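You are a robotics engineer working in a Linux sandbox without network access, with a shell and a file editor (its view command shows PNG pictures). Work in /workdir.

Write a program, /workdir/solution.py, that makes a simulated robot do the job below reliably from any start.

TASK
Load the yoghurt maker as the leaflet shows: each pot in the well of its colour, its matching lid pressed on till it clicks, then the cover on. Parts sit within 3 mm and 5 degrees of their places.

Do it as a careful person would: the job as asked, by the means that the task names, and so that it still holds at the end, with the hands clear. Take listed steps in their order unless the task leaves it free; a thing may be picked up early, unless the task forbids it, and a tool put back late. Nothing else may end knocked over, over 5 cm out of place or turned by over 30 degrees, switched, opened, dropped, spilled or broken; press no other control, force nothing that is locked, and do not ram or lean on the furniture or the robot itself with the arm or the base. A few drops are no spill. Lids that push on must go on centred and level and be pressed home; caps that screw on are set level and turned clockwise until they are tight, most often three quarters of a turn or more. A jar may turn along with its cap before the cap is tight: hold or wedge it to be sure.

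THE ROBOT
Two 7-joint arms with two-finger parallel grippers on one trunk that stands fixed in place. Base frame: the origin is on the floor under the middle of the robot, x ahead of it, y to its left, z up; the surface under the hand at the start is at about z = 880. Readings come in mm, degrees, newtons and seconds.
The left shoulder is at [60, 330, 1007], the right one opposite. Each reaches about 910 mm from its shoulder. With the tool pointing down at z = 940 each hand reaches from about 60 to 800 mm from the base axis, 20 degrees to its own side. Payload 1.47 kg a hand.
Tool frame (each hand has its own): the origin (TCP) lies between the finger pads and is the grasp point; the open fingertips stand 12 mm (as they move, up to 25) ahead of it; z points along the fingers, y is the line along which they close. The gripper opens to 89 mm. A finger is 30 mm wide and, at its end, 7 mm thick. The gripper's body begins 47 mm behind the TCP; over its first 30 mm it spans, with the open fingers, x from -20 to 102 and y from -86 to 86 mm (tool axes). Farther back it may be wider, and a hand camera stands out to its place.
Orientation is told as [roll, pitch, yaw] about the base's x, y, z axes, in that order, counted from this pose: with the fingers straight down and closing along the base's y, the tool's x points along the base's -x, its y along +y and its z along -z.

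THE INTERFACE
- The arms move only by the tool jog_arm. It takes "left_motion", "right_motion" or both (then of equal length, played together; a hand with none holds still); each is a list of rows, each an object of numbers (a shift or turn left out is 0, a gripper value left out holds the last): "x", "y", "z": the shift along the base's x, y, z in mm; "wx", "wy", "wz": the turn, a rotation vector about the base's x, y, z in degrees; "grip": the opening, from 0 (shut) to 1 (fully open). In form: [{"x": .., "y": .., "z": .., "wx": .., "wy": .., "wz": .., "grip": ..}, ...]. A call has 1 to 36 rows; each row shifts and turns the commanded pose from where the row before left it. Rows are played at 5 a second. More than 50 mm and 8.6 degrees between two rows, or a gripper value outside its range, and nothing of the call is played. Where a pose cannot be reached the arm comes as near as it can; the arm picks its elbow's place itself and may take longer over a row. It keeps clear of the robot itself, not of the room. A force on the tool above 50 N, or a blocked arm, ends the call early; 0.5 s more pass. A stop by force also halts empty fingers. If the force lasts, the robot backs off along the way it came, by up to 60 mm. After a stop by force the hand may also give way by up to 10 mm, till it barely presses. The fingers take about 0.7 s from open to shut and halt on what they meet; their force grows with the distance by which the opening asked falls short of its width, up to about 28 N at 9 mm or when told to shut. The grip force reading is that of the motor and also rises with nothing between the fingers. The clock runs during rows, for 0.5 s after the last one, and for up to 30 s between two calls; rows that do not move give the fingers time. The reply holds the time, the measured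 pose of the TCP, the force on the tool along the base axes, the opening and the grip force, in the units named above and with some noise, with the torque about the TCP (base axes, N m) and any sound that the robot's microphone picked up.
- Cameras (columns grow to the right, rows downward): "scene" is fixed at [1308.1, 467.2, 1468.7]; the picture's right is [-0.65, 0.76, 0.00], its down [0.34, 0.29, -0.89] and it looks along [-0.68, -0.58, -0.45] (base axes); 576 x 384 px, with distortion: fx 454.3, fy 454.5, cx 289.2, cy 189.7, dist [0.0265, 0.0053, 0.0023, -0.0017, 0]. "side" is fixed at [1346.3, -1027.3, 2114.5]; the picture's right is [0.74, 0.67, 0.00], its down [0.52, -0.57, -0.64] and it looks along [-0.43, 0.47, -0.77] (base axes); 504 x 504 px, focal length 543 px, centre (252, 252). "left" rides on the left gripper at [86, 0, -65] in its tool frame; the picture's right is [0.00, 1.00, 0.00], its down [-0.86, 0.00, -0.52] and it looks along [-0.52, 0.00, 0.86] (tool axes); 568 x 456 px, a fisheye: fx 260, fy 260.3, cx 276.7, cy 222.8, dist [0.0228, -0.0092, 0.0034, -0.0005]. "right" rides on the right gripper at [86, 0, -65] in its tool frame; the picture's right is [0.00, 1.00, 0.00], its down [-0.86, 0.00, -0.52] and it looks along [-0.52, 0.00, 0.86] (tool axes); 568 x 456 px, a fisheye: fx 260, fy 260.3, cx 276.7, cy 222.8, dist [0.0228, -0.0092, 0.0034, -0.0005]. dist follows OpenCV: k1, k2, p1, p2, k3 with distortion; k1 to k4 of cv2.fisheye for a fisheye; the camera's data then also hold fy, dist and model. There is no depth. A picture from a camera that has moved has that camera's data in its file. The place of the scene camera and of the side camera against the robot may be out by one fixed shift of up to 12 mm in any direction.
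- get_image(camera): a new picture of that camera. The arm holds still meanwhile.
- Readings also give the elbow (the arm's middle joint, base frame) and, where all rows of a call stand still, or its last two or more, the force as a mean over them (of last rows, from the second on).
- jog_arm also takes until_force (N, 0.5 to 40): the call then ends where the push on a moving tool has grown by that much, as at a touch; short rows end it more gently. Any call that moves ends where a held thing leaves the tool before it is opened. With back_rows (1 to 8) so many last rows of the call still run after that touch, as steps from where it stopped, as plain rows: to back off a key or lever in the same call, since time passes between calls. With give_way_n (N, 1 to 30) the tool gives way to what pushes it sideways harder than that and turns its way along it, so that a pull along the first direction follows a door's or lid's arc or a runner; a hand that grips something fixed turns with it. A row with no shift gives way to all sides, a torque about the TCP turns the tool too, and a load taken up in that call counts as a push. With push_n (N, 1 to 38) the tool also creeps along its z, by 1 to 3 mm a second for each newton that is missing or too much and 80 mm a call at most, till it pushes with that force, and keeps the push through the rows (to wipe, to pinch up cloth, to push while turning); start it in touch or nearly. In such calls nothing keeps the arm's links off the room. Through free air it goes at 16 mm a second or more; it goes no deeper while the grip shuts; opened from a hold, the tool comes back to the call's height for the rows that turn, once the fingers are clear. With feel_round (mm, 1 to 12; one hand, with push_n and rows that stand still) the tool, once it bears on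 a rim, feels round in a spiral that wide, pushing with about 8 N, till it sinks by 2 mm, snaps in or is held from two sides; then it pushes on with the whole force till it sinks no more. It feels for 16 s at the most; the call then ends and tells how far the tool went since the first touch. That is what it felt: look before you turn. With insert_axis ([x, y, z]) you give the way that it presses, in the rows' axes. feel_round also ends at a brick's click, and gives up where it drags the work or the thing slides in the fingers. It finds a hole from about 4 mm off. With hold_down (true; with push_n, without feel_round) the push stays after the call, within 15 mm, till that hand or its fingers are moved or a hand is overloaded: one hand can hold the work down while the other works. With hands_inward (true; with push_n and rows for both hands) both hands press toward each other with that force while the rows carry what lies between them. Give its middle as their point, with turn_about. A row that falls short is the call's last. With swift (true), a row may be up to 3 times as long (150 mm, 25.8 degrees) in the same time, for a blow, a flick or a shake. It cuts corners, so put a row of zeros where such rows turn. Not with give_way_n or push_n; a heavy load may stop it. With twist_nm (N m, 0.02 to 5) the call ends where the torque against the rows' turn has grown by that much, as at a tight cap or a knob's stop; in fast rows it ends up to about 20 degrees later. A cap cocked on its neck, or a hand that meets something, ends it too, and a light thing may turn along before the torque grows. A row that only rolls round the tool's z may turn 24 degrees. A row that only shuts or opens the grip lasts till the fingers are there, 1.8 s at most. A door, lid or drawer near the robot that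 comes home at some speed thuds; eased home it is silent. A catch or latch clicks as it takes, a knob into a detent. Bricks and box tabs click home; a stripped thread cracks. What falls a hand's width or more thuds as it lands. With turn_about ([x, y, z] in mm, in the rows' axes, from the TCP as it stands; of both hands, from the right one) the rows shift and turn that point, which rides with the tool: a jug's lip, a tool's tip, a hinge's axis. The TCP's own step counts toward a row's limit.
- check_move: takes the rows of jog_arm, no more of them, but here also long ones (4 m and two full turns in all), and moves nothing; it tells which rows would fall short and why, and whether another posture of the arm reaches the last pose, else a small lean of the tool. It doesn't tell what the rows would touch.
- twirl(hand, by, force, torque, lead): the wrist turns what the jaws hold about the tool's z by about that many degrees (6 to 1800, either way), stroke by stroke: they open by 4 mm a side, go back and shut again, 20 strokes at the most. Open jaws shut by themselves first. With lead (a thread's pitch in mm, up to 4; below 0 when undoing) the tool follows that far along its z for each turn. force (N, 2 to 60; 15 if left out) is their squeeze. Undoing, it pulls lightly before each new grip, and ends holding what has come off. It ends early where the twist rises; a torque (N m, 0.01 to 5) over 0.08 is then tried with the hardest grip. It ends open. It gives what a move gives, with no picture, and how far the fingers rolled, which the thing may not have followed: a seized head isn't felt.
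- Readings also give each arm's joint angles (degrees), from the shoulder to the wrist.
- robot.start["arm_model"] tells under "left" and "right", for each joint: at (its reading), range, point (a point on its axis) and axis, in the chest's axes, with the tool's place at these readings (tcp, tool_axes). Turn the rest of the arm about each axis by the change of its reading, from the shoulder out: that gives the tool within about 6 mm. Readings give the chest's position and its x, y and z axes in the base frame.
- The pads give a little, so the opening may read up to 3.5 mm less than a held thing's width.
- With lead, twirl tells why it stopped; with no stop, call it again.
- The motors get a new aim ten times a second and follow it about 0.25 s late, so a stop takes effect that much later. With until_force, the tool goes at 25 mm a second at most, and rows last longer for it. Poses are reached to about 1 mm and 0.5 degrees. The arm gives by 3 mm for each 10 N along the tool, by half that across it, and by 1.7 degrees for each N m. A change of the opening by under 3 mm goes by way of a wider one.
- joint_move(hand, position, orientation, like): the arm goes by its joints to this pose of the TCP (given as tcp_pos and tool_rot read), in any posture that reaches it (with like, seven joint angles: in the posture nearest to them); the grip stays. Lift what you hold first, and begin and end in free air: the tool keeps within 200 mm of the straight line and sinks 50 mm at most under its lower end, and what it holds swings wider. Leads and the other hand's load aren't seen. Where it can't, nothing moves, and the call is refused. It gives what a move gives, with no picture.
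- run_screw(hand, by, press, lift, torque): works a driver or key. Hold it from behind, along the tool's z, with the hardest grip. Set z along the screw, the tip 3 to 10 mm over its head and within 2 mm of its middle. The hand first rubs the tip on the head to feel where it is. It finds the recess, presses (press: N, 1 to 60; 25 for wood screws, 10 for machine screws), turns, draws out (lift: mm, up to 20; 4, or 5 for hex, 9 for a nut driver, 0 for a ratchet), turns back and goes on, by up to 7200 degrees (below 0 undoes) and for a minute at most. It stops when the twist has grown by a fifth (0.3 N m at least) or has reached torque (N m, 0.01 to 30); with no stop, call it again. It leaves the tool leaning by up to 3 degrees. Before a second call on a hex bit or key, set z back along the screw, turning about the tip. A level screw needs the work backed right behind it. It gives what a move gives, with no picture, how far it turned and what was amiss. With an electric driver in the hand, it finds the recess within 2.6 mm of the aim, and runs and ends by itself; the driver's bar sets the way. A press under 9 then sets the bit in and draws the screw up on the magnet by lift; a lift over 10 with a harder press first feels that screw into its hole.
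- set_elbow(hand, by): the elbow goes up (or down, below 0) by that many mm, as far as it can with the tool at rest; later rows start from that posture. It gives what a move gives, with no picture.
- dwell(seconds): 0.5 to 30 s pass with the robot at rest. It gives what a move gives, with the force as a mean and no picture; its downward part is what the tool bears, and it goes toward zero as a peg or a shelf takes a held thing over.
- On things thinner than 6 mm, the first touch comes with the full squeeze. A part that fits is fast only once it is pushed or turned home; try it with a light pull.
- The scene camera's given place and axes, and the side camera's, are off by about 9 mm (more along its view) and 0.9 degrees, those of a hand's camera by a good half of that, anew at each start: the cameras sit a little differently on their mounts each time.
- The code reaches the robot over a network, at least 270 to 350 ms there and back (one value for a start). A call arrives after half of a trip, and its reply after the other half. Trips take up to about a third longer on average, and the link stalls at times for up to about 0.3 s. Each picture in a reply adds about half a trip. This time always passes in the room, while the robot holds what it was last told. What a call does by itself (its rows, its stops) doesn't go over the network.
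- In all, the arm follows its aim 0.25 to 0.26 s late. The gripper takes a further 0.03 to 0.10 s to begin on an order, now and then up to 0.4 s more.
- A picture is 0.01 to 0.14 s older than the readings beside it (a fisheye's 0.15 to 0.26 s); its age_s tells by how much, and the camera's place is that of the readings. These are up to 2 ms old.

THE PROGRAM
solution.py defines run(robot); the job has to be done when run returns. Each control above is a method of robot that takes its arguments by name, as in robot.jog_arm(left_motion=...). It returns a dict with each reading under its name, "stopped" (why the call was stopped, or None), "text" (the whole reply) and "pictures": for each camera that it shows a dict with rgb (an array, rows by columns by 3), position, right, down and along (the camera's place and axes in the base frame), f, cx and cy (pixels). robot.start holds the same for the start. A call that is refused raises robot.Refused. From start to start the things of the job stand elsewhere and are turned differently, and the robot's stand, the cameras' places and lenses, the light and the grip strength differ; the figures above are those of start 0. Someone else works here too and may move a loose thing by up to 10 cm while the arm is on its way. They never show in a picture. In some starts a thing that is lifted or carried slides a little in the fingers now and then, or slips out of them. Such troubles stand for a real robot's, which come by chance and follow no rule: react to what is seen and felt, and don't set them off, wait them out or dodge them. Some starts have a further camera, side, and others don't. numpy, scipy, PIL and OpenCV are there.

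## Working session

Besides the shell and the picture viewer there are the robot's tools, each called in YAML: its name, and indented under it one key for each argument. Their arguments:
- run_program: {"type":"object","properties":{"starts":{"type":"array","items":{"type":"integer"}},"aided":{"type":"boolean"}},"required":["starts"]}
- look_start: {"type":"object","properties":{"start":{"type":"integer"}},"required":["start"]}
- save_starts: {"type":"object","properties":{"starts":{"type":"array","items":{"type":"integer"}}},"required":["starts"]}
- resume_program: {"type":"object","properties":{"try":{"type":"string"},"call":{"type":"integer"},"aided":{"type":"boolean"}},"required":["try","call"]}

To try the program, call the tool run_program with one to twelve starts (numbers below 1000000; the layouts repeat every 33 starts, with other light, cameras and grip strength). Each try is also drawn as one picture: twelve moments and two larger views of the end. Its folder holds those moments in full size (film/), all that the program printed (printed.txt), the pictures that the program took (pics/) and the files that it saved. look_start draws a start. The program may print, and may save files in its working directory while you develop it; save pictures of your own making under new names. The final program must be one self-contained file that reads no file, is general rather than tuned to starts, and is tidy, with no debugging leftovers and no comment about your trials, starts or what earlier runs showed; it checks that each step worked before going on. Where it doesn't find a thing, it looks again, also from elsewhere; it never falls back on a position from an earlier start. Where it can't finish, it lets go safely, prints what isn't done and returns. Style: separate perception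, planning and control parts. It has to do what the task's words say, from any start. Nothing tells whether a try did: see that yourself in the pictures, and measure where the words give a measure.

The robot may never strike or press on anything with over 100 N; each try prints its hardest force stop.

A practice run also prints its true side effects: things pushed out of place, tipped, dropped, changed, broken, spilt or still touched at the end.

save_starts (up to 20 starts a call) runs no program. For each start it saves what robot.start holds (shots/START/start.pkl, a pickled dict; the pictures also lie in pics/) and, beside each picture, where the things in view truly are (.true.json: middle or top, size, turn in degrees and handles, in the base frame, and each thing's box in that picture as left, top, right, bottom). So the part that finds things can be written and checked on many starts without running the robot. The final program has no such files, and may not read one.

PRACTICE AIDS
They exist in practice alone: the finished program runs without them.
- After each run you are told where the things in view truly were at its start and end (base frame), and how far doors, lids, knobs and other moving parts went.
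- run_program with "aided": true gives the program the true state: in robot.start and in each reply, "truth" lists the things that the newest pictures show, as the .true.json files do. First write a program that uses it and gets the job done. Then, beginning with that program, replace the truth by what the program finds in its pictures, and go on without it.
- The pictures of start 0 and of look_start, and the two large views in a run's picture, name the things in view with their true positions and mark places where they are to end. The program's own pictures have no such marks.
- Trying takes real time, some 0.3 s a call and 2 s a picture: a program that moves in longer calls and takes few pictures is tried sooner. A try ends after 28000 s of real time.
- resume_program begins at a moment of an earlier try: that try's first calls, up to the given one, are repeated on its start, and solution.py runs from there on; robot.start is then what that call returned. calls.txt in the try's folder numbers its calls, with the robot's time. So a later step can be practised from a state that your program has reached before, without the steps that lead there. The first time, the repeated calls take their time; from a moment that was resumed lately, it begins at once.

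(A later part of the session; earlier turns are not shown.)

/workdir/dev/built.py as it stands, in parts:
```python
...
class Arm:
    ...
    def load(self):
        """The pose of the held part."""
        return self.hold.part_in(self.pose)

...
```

View /workdir/v/a.png

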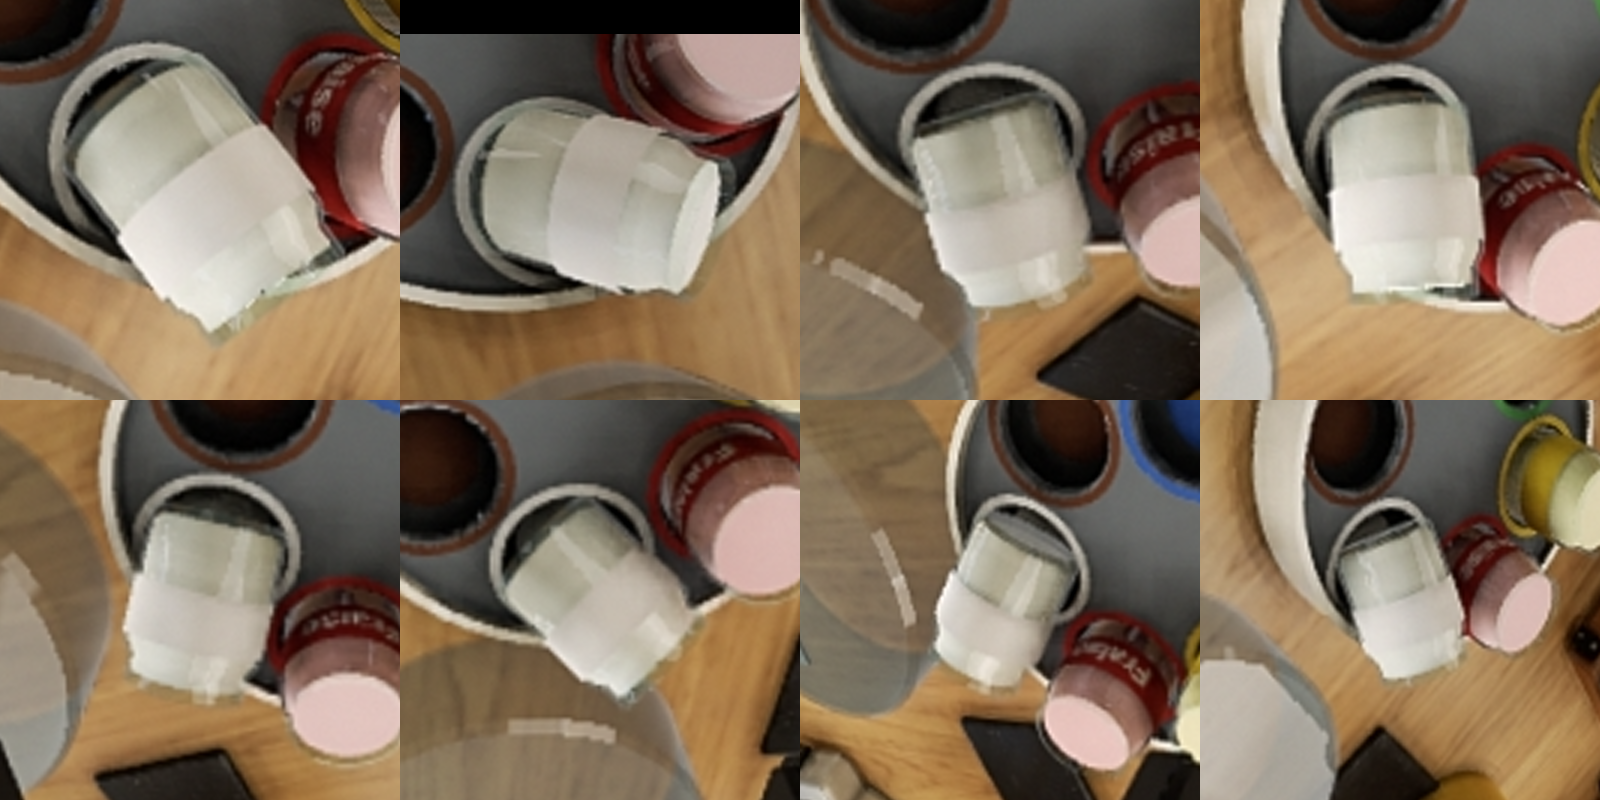

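```bash
cd /workdir/runs && python3 - <<'E'
import glob,cv2,numpy as np,json
rows=[]
for s,ns in ((80,(54,58,85)),(86,(45,73,78)),(89,(90,119,124))):
    P=sorted(glob.glob(f'017_start{s}/pics/*.png'))[4:]
    G=[int(l.split()[0]) for l in open(f'017_start{s}/calls.txt') if 'get_image' in l]
    ims=[]
    for n in ns:
        f=P[G.index(n)]; im=cv2.imread(f); j=json.load(open(f[:-4]+'.json'))
        print(s,n,f,np.round(j['position']),np.round(j['along'],2))
        cv2.putText(im,f'{s} call {n}',(5,20),0,.6,(0,255,255),2); ims.append(im)
    rows.append(np.hstack(ims))
cv2.imwrite('/workdir/v/b.png',np.vstack(rows))
E
```

```text
80 54 017_start80/pics/069_left.png [ 236.  156. 1085.] [ 0.62  0.1  -0.78]
80 58 017_start80/pics/074_right.png [ 247.  136. 1091.] [ 0.48  0.19 -0.85]
80 85 017_start80/pics/106_right.png [ 254.  286. 1094.] [ 0.34 -0.39 -0.86]
86 45 017_start86/pics/058_right.png [ 336.  102. 1093.] [ 0.51  0.11 -0.85]
86 73 017_start86/pics/092_right.png [ 394.  263. 1092.] [ 0.25 -0.45 -0.86]
86 78 017_start86/pics/098_right.png [ 400.  262. 1095.] [ 0.25 -0.45 -0.86]
89 90 017_start89/pics/113_right.png [ 275.  -48. 1094.] [ 0.51  0.04 -0.86]
89 119 017_start89/pics/146_right.png [ 278.   52. 1094.] [ 0.18 -0.48 -0.86]
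89 124 017_start89/pics/151_right.png [ 276.   52. 1093.] [ 0.17 -0.49 -0.86]
```

View /workdir/v/b.png

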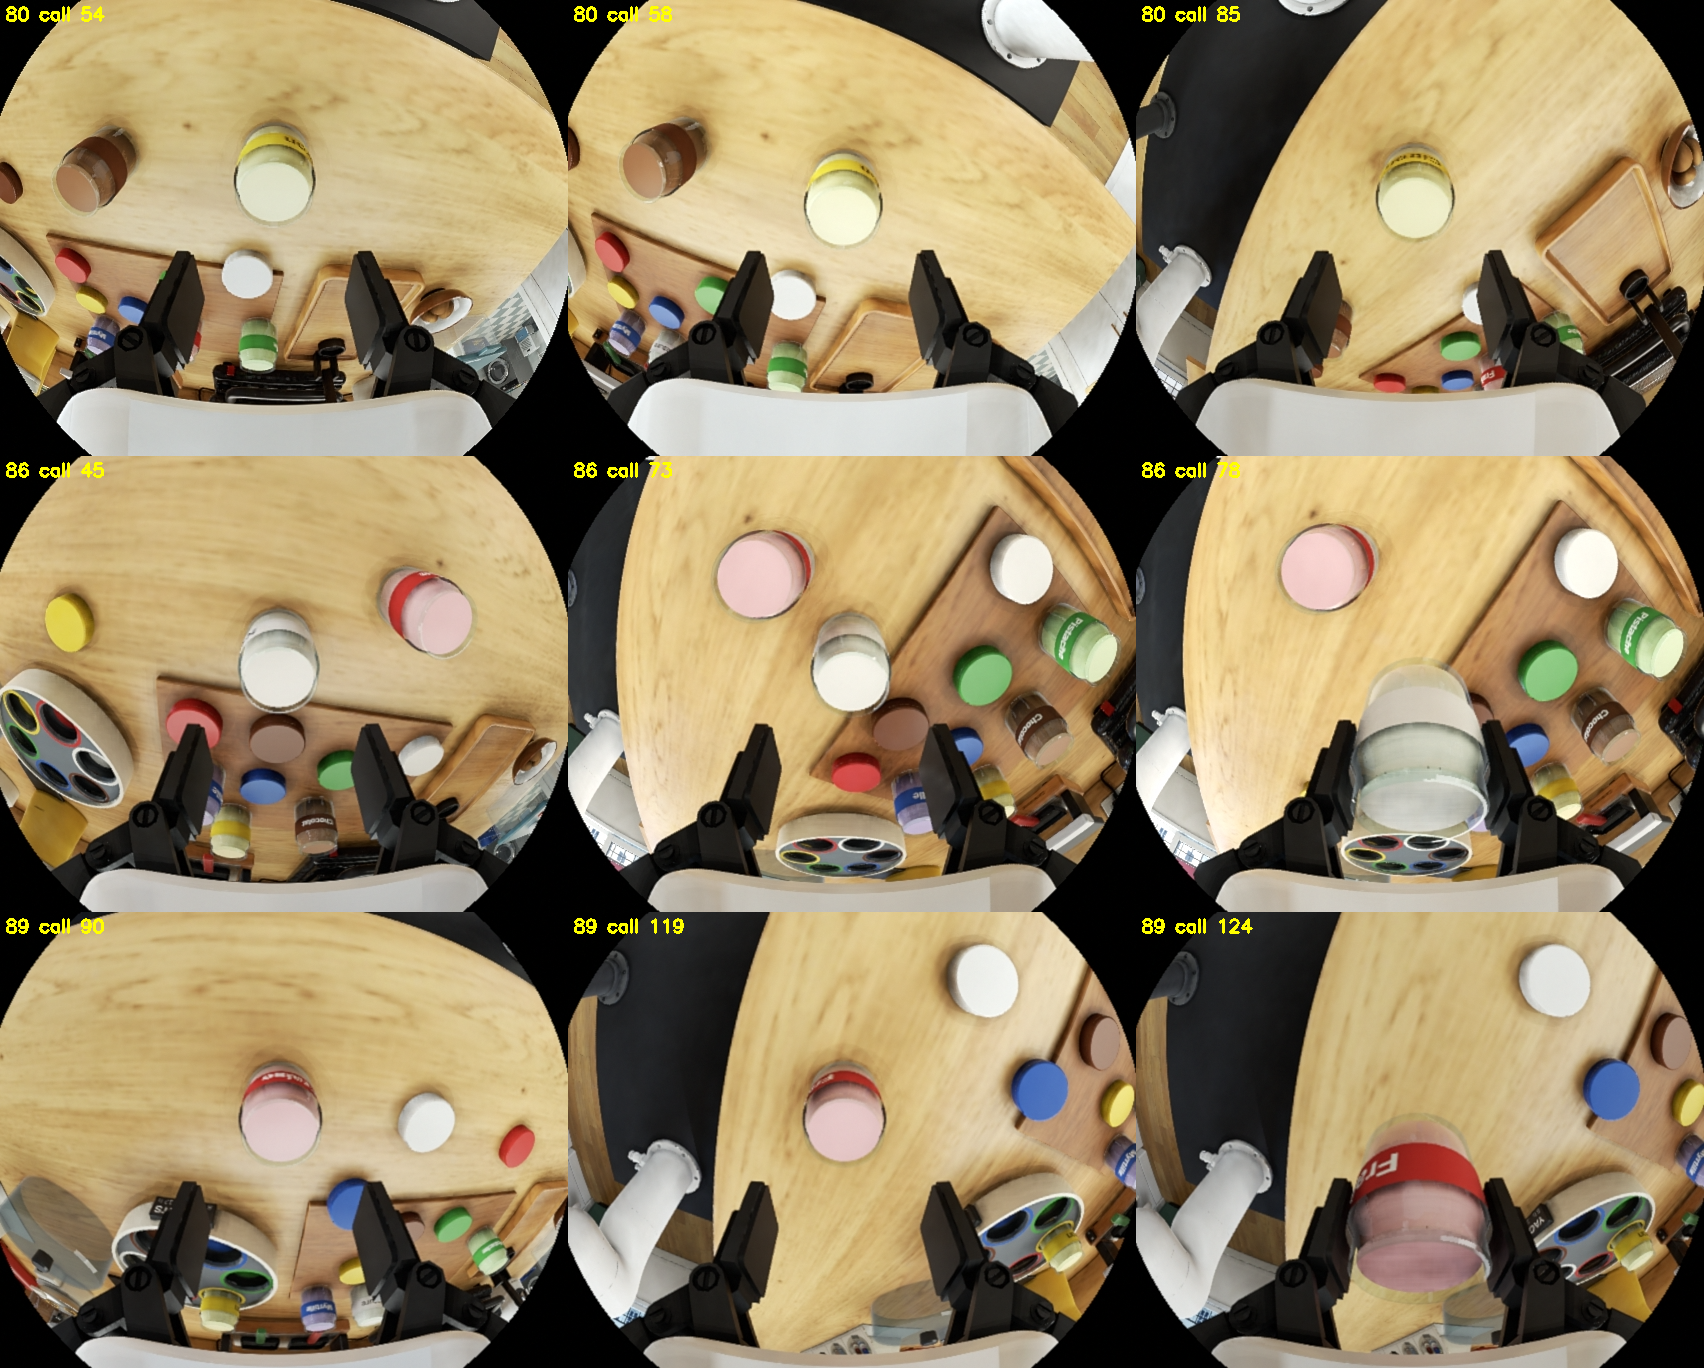

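```bash
cd /workdir && cp solution.py /tmp/final_017.py && cat > solution.py <<'E'
def run(robot):
    print(robot.start["text"][:900]); print(robot.start.get("stopped"))
    r = robot.get_image(camera="right")
    for t in r.get("truth", []):
        if t["name"].endswith("pot"): print(t["name"], t["centre"], t.get("tilt"))
E
```

```text
(no output)
```

resume_program:
  try: "017_start86"
  call: 47
  aided: true

```text
start 86: the program ran to its end; ended at 112 s after 1 calls; force stops 0; side effects: yog plain is still touched; picture: runs/018_start86/film.png
truly, at the start (base frame, mm): yoghurt maker middle [612.0, -146.0, 905.0], turned 92.0 degrees; plain yoghurt pot middle [422.0, 119.0, 916.0], turned -2.0 degrees; strawberry yoghurt pot middle [358.0, 218.0, 916.0], turned -99.0 degrees; lemon yoghurt pot middle [697.0, 108.0, 925.0], turned 93.0 degrees; pistachio yoghurt pot middle [610.0, 311.0, 925.0], turned -74.0 degrees; blueberry yoghurt pot middle [602.0, 63.0, 925.0], turned -171.0 degrees; chocolate yoghurt pot middle [654.0, 219.0, 925.0], turned -77.0 degrees; yoghurt maker cover middle [576.0, -390.0, 927.0], turned 175.0 degrees; white pot lid middle [527.0, 324.0, 897.0], turned 8.0 degrees; red pot lid middle [523.0, 53.0, 897.0], turned 90.0 degrees; yellow pot lid middle [435.0, -92.0, 888.0], turned -144.0 degrees; green pot lid middle [562.0, 225.0, 897.0], turned 166.0 degrees; blue pot lid middle [610.0, 139.0, 897.0], turned 90.0 degrees; brown pot lid middle [523.0, 139.0, 897.0], turned 90.0 degrees; yoghurt pot board middle [610.0, 182.0, 884.0], turned -90.0 degrees
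truly, at the end (base frame, mm): yoghurt maker middle [612.0, -146.0, 905.0], turned 92.0 degrees; plain yoghurt pot middle [440.0, 187.0, 916.0], turned -5.0 degrees; strawberry yoghurt pot middle [358.0, 218.0, 916.0], turned -99.0 degrees; lemon yoghurt pot middle [697.0, 108.0, 925.0], turned 93.0 degrees; pistachio yoghurt pot middle [610.0, 311.0, 925.0], turned -74.0 degrees; blueberry yoghurt pot middle [602.0, 63.0, 925.0], turned -171.0 degrees; chocolate yoghurt pot middle [654.0, 219.0, 925.0], turned -77.0 degrees; yoghurt maker cover middle [576.0, -390.0, 927.0], turned 175.0 degrees; white pot lid middle [527.0, 324.0, 897.0], turned 8.0 degrees; red pot lid middle [523.0, 53.0, 897.0], turned 90.0 degrees; yellow pot lid middle [435.0, -92.0, 888.0], turned -144.0 degrees; green pot lid middle [562.0, 225.0, 897.0], turned 166.0 degrees; blue pot lid middle [610.0, 139.0, 897.0], turned 90.0 degrees; brown pot lid middle [523.0, 139.0, 897.0], turned 90.0 degrees; yoghurt pot board middle [610.0, 182.0, 884.0], turned -90.0 degrees; lever middle [662.0, 470.0, 1069.0], turned to 0.1 degrees (shut 0.0, open 85.0)
truly, parts that move: lever turns from 0 (shut) to 85 (open) degrees: 0.1 at the start, 0.1 to 0.1 on the way, 0.1 at the end; switch turns from -7 (shut) to 7 (open) degrees: -7 at the start, -7 to -7 on the way, -7 at the end; sandwich press switch turns from -7 (shut) to 7 (open) degrees: -7 at the start, -7 to -7 on the way, -7 at the end
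clock: 111.8
left_tcp_pos: [341.3, 420.0, 1169.8]
left_tool_rot: [0.0, 0.0, 58.1]
left_wrist_force: [1.0, -0.4, -0.3]
left_ft_torque: [-0.04, 0.04, 0.0]
left_finger_gap: 88.4
left_gripper_force: 0.1
left_joint angles: [32.1, -38.6, -28.5, 110.9, -17.8, 103.5, -117.1]
left_elbow: [-49.8, 429.4, 1264.0]
right_tcp_pos: [422.3, 119.8, 955.7]
right_tool_rot: [0.1, -0.2, 11.3]
right_wrist_force: [0.1, -0.6, -0.7]
right_ft_torque: [-0.04, -0.01, 0.01]
right_finger_gap: 66.8
right_gripper_force: 0.1
right_joint angles: [43.8, 21.3, 8.9, 91.3, -3.5, 67.4, -137.9]
right_elbow: [166.7, -217.1, 1261.4]
right joints allow a turn about the tool's z of: [350.0, -40.0]
chest position: [-0.0, 0.1, 1007.1]
chest axes: [[1.0, 0.0, 0.0], [0.0, 1.0, 0.0], [0.0, 0.0, 1.0]]
stopped in row 7 (right hand): the force on the tool changed by as much as was asked; the commanded pose now lies on the row's line, as fa
stopped in row 7 (right hand): the force on the tool changed by as much as was asked; the commanded pose now lies on the row's line, as far along as the tool got
plain yoghurt pot [440.0, 187.0, 916.0] 0
strawberry yoghurt pot [358.0, 218.0, 916.0] 0
lemon yoghurt pot [697.0, 108.0, 925.0] 0
pistachio yoghurt pot [610.0, 311.0, 925.0] 0
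blueberry yoghurt pot [602.0, 63.0, 925.0] 0
chocolate yoghurt pot [654.0, 219.0, 925.0] 0
```

resume_program:
  try: "017_start89"
  call: 93
  aided: true

```text
start 89: the program ran to its end; ended at 219 s after 1 calls; force stops 0; side effects: none; picture: runs/019_start89/film.png
truly, at the start (base frame, mm): yoghurt maker middle [595.0, -135.0, 905.0], turned -92.0 degrees; plain yoghurt pot middle [695.0, 138.0, 925.0], turned -90.0 degrees; strawberry yoghurt pot middle [605.0, 221.0, 925.0], turned -63.0 degrees; lemon yoghurt pot middle [690.0, 310.0, 925.0], turned -108.0 degrees; pistachio yoghurt pot middle [568.0, 319.0, 925.0], turned -66.0 degrees; blueberry yoghurt pot middle [697.0, 52.0, 925.0], turned -81.0 degrees; chocolate yoghurt pot middle [692.0, 224.0, 925.0], turned -99.0 degrees; yoghurt maker cover middle [605.0, -385.0, 927.0], turned -97.0 degrees; white pot lid middle [371.0, 104.0, 888.0], turned -66.0 degrees; red pot lid middle [389.0, 272.0, 888.0], turned -25.0 degrees; yellow pot lid middle [616.0, 99.0, 897.0], turned 163.0 degrees; green pot lid middle [518.0, 219.0, 897.0], turned 92.0 degrees; blue pot lid middle [473.0, 50.0, 896.0], turned 82.0 degrees; brown pot lid middle [521.0, 133.0, 897.0], turned 92.0 degrees; yoghurt pot board middle [607.0, 178.0, 884.0], turned -88.0 degrees; lever middle [662.0, 470.0, 1069.0], turned to 0.1 degrees (shut 0.0, open 85.0)
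truly, at the end (base frame, mm): yoghurt maker middle [595.0, -135.0, 905.0], turned -92.0 degrees; plain yoghurt pot middle [695.0, 138.0, 925.0], turned -90.0 degrees; strawberry yoghurt pot middle [305.0, -29.0, 916.0], turned -102.0 degrees; lemon yoghurt pot middle [661.0, -101.0, 940.0], turned 174.0 degrees; pistachio yoghurt pot middle [568.0, 319.0, 925.0], turned -66.0 degrees; blueberry yoghurt pot middle [697.0, 52.0, 925.0], turned -81.0 degrees; chocolate yoghurt pot middle [692.0, 224.0, 925.0], turned -99.0 degrees; yoghurt maker cover middle [605.0, -385.0, 927.0], turned -97.0 degrees; white pot lid middle [371.0, 104.0, 888.0], turned -66.0 degrees; red pot lid middle [389.0, 272.0, 888.0], turned -25.0 degrees; yellow pot lid middle [616.0, 99.0, 897.0], turned 163.0 degrees; green pot lid middle [518.0, 219.0, 897.0], turned 92.0 degrees; blue pot lid middle [473.0, 50.0, 896.0], turned 82.0 degrees; brown pot lid middle [521.0, 133.0, 897.0], turned 92.0 degrees; second upper bench drawer from the left middle [413.0, 117.0, 754.0], slid to 0.0 (shut 0.0, open 405.0); yoghurt pot board middle [607.0, 178.0, 884.0], turned -88.0 degrees
truly, parts that move: lever turns from 0 (shut) to 85 (open) degrees: 0.1 at the start, 0.1 to 0.1 on the way, 0.1 at the end; switch turns from -7 (shut) to 7 (open) degrees: -7 at the start, -7 to -7 on the way, -7 at the end; second upper bench drawer from the left slides from 0 (shut) to 405 (open) mm: 0 at the start, 0 to 0 on the way, 0 at the end; sandwich press switch turns from -7 (shut) to 7 (open) degrees: -7 at the start, -7 to -7 on the way, -7 at the end
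clock: 218.8
left_tcp_pos: [339.6, 420.4, 1170.9]
left_tool_rot: [0.0, -0.5, 58.2]
left_wrist_force: [0.1, -0.3, 0.2]
left_mean force: [-0.07, 0.03, -0.02]
left_ft_torque: [0.05, 0.02, 0.0]
left_finger_gap: 88.9
left_gripper_force: 0.0
left_joint angles: [7.0, -33.3, -15.0, 111.8, -8.7, 100.2, -129.0]
left_elbow: [-55.3, 359.0, 1280.0]
right_tcp_pos: [358.8, -40.8, 936.5]
right_tool_rot: [0.1, -0.3, 3.5]
right_wrist_force: [-0.1, -0.5, 0.6]
right_mean force: [0.05, 0.01, 0.12]
right_ft_torque: [0.01, -0.02, -0.04]
right_finger_gap: 0.1
right_gripper_force: 17.2
right_joint angles: [14.2, -9.6, 28.8, 131.4, 5.4, 56.9, -143.6]
right_elbow: [50.5, -306.2, 1304.6]
right joints allow a turn about the tool's z of: [360.0, -30.0]
chest position: [0.0, -0.3, 1007.1]
chest axes: [[1.0, 0.0, 0.0], [0.0, 1.0, 0.0], [0.0, 0.0, 1.0]]
None
plain yoghurt pot [695.0, 138.0, 925.0] 0
strawberry yoghurt pot [305.0, -29.0, 916.0] 0
lemon yoghurt pot [661.0, -101.0, 940.0] 0
pistachio yoghurt pot [568.0, 319.0, 925.0] 0
blueberry yoghurt pot [697.0, 52.0, 925.0] 0
chocolate yoghurt pot [692.0, 224.0, 925.0] 0
```

resume_program:
  try: "017_start80"
  call: 60
  aided: true

```text
start 80: the program ran to its end; ended at 146 s after 1 calls; force stops 0; side effects: yog lemon is still touched; picture: runs/020_start80/film.png
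truly, at the start (base frame, mm): yoghurt maker middle [585.0, -304.0, 905.0], turned -92.0 degrees; plain yoghurt pot middle [697.0, -11.0, 925.0], turned -92.0 degrees; strawberry yoghurt pot middle [610.0, 75.0, 925.0], turned -65.0 degrees; lemon yoghurt pot middle [697.0, 161.0, 925.0], turned -110.0 degrees; pistachio yoghurt pot middle [607.0, 189.0, 925.0], turned -178.0 degrees; blueberry yoghurt pot middle [697.0, -97.0, 925.0], turned -83.0 degrees; chocolate yoghurt pot middle [347.0, 18.0, 916.0], turned 71.0 degrees; yoghurt maker cover middle [547.0, -552.0, 927.0], turned 84.0 degrees; white pot lid middle [477.0, 161.0, 897.0], turned -97.0 degrees; red pot lid middle [523.0, -97.0, 897.0], turned 90.0 degrees; yellow pot lid middle [610.0, -97.0, 897.0], turned 90.0 degrees; green pot lid middle [523.0, 75.0, 897.0], turned 90.0 degrees; blue pot lid middle [610.0, -11.0, 897.0], turned 90.0 degrees; brown pot lid middle [395.0, -184.0, 888.0], turned -173.0 degrees; lever middle [662.0, 320.0, 1069.0], turned to 0.1 degrees (shut 0.0, open 85.0); yoghurt pot board middle [610.0, 32.0, 884.0], turned -90.0 degrees
truly, at the end (base frame, mm): yoghurt maker middle [585.0, -304.0, 905.0], turned -92.0 degrees; plain yoghurt pot middle [697.0, -11.0, 925.0], turned -92.0 degrees; strawberry yoghurt pot middle [610.0, 75.0, 925.0], turned -65.0 degrees; lemon yoghurt pot middle [312.0, 225.0, 916.0], turned -134.0 degrees; pistachio yoghurt pot middle [607.0, 189.0, 925.0], turned -178.0 degrees; blueberry yoghurt pot middle [697.0, -97.0, 925.0], turned -83.0 degrees; chocolate yoghurt pot middle [347.0, 18.0, 916.0], turned 71.0 degrees; yoghurt maker cover middle [547.0, -552.0, 927.0], turned 84.0 degrees; white pot lid middle [477.0, 161.0,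 897.0], turned -97.0 degrees; red pot lid middle [523.0, -97.0, 897.0], turned 90.0 degrees; yellow pot lid middle [610.0, -97.0, 897.0], turned 90.0 degrees; green pot lid middle [523.0, 75.0, 897.0], turned 90.0 degrees; blue pot lid middle [610.0, -11.0, 897.0], turned 90.0 degrees; brown pot lid middle [395.0, -184.0, 888.0], turned -173.0 degrees; second upper bench drawer from the left middle [413.0, -33.0, 754.0], slid to 0.0 (shut 0.0, open 405.0); nutcracker middle [585.0, 320.0, 914.0], turned -90.0 degrees
truly, parts that move: lever turns from 0 (shut) to 85 (open) degrees: 0.1 at the start, 0.1 to 0.1 on the way, 0.1 at the end; vent key slides from 0 (shut) to 2 (open) mm: -0 at the start, -0 to -0 on the way, -0 at the end; second upper bench drawer from the left slides from 0 (shut) to 405 (open) mm: 0 at the start, 0 to 0 on the way, 0 at the end; sandwich press switch turns from -7 (shut) to 7 (open) degrees: -7 at the start, -7 to -7 on the way, -7 at the end
clock: 145.4
left_tcp_pos: [339.5, 419.9, 1171.3]
left_tool_rot: [0.2, -0.2, 57.8]
left_wrist_force: [-0.1, -0.5, 0.4]
left_ft_torque: [0.02, 0.0, -0.01]
left_finger_gap: 88.7
left_gripper_force: 0.0
left_joint angles: [-3.8, -31.9, -8.6, 111.7, -4.9, 99.8, -134.0]
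left_elbow: [-48.3, 331.9, 1282.4]
right_tcp_pos: [331.6, 170.8, 971.3]
right_tool_rot: [0.2, -0.4, 21.7]
right_wrist_force: [0.0, -0.6, 1.9]
right_ft_torque: [0.04, 0.01, 0.0]
right_finger_gap: 66.6
right_gripper_force: 0.0
right_joint angles: [39.0, 20.7, 27.1, 92.0, -10.1, 69.3, -133.5]
right_elbow: [160.6, -220.0, 1262.6]
right joints allow a turn about the tool's z of: [320.0, -70.0]
chest position: [0.1, 0.1, 1007.1]
chest axes: [[1.0, 0.0, 0.0], [0.0, 1.0, 0.0], [0.0, 0.0, 1.0]]
stopped in row 4 (right hand): the force on the tool changed by as much as was asked; the commanded pose now lies on the row's line, as far alo
stopped in row 4 (right hand): the force on the tool changed by as much as was asked; the commanded pose now lies on the row's line, as far along as the tool got
plain yoghurt pot [697.0, -11.0, 925.0] 0
strawberry yoghurt pot [610.0, 75.0, 925.0] 0
lemon yoghurt pot [312.0, 225.0, 916.0] 0
pistachio yoghurt pot [607.0, 189.0, 925.0] 0
blueberry yoghurt pot [697.0, -97.0, 925.0] 0
chocolate yoghurt pot [347.0, 18.0, 916.0] 0
```

```bash
cd /workdir && cp /tmp/final_017.py solution.py && ls runs | tail -4
```

```text
017_start89
018_start86
019_start89
020_start80
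```

```bash
cd /workdir && cmp solution.py runs/017_start80/solution.py && cat src/p*.py | cmp - solution.py && echo "final build in place" && wc -l solution.py && grep -nE "open\(|pickle|truth|import (os|sys|json|time)|TODO|debug" solution.py; grep -n "print(" solution.py; grep -n "#" solution.py | grep -v "====" | cut -c1-150
```

```text
final build in place
1568 solution.py
1333:        print(f"Not in place: {', '.join(undone)}." if undone else "The yoghurt maker is loaded and covered.")
1448:            print(f"{part}: {trouble}; looking again")
1566:        print(f"Stopped: {reason}.")
18:# The things and the robot
26:WORK_AREA = (220.0, 860.0, -720.0, 440.0)      # x from, x to, y from, y to
28:HANDOVER_AREA = (300.0, 460.0, -170.0, 170.0)  # both hands reach here with the fingers straight down
30:# The maker; heights count from the bench.
34:LID_SEAT = 61.0  # from a pot's foot to the lower edge of its closed lid
129:# Perception
133:FAIR_FIT = 0.45     # the least share of an outline that must lie on edges
134:SURE_FIT = 0.6      # the same for calibrating a camera
135:WEAK_FIT = 0.3      # the same where a part shows just where it was expected
136:WORST_COLOUR = 3.5  # the most by which a colour may mismatch
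138:        "green": (115.0, 25.0), "blue": (222.0, 25.0)}  # middle, spread
139:ALL, NEAR, FAR = 0, 1, -1  # the arc of a circle that shows as an edge, as the camera sees it
323:        self.layers = []  # for each direction: the strength, and where the picture shows the plane
438:# ---- the maker
525:# ---- pots, lids and the cover
531:    bulk: tuple        # (radius, height) of the cylinders that it fills, the widest first, the tallest last
533:    tip_height: float  # where the fingertips end when it is gripped
534:    seat: float        # the foot's height over the bench when it is in place
535:    entry: float       # how far above its seat its way gets narrow
536:    perches: tuple     # the heights over the bench at which it may come to rest if it falls on the maker
537:    steepest: float    # the most that it may be tilted after a fall and still be set right
538:    good_fit: float    # this share of its outline shows at a true fit only
540:    paint: Outline     # where its colour shows
670:    pose: Pose = None       # None while it is missing
671:    lost_at: Pose = None    # where it went missing
859:# Planning
862:FINGER_PLAY = 11.0  # the fingers open this much wider than a part
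863:HOVER = 12.0        # the fingertips stop this far over a part for a last look
953:    PINCH = 6.0  # the part's axis crosses the pads this far behind the fingertips
1083:    EASY = 3.0  # a move that costs no more than this needs no second thought
1159:# Control
1170:    FREE_STEP, CARRY_STEP, LIFT_STEP, GUARDED_STEP, GENTLE_STEP = 40.0, 28.0, 15.0, 5.0, 2.0  # mm a row
1301:# The job
1309:    PARKING = (295.0, -18.0, 1170.0, 40.0)  # distance from the shoulder, inward angle, height, swing
1310:    STATIONS = ((470.0, -8.0), (500.0, 12.0), (550.0, 30.0), (400.0, 38.0))  # distance, inward angle
1311:    TOURS = ((1140.0, 30.0), (1100.0, 65.0), (1150.0, 100.0))  # height, swing
1313:                   "left": (570.0, ((220, 30, 0), (220, 100, 0)))}  # farthest distance; height, swing, lean
1314:    MOST_TRIES = 20  # moves for one step of the leaflet
1335:    # ---- keeping the arms out of each other's way
1353:    # ---- looking round
1416:    # ---- moving the parts
```

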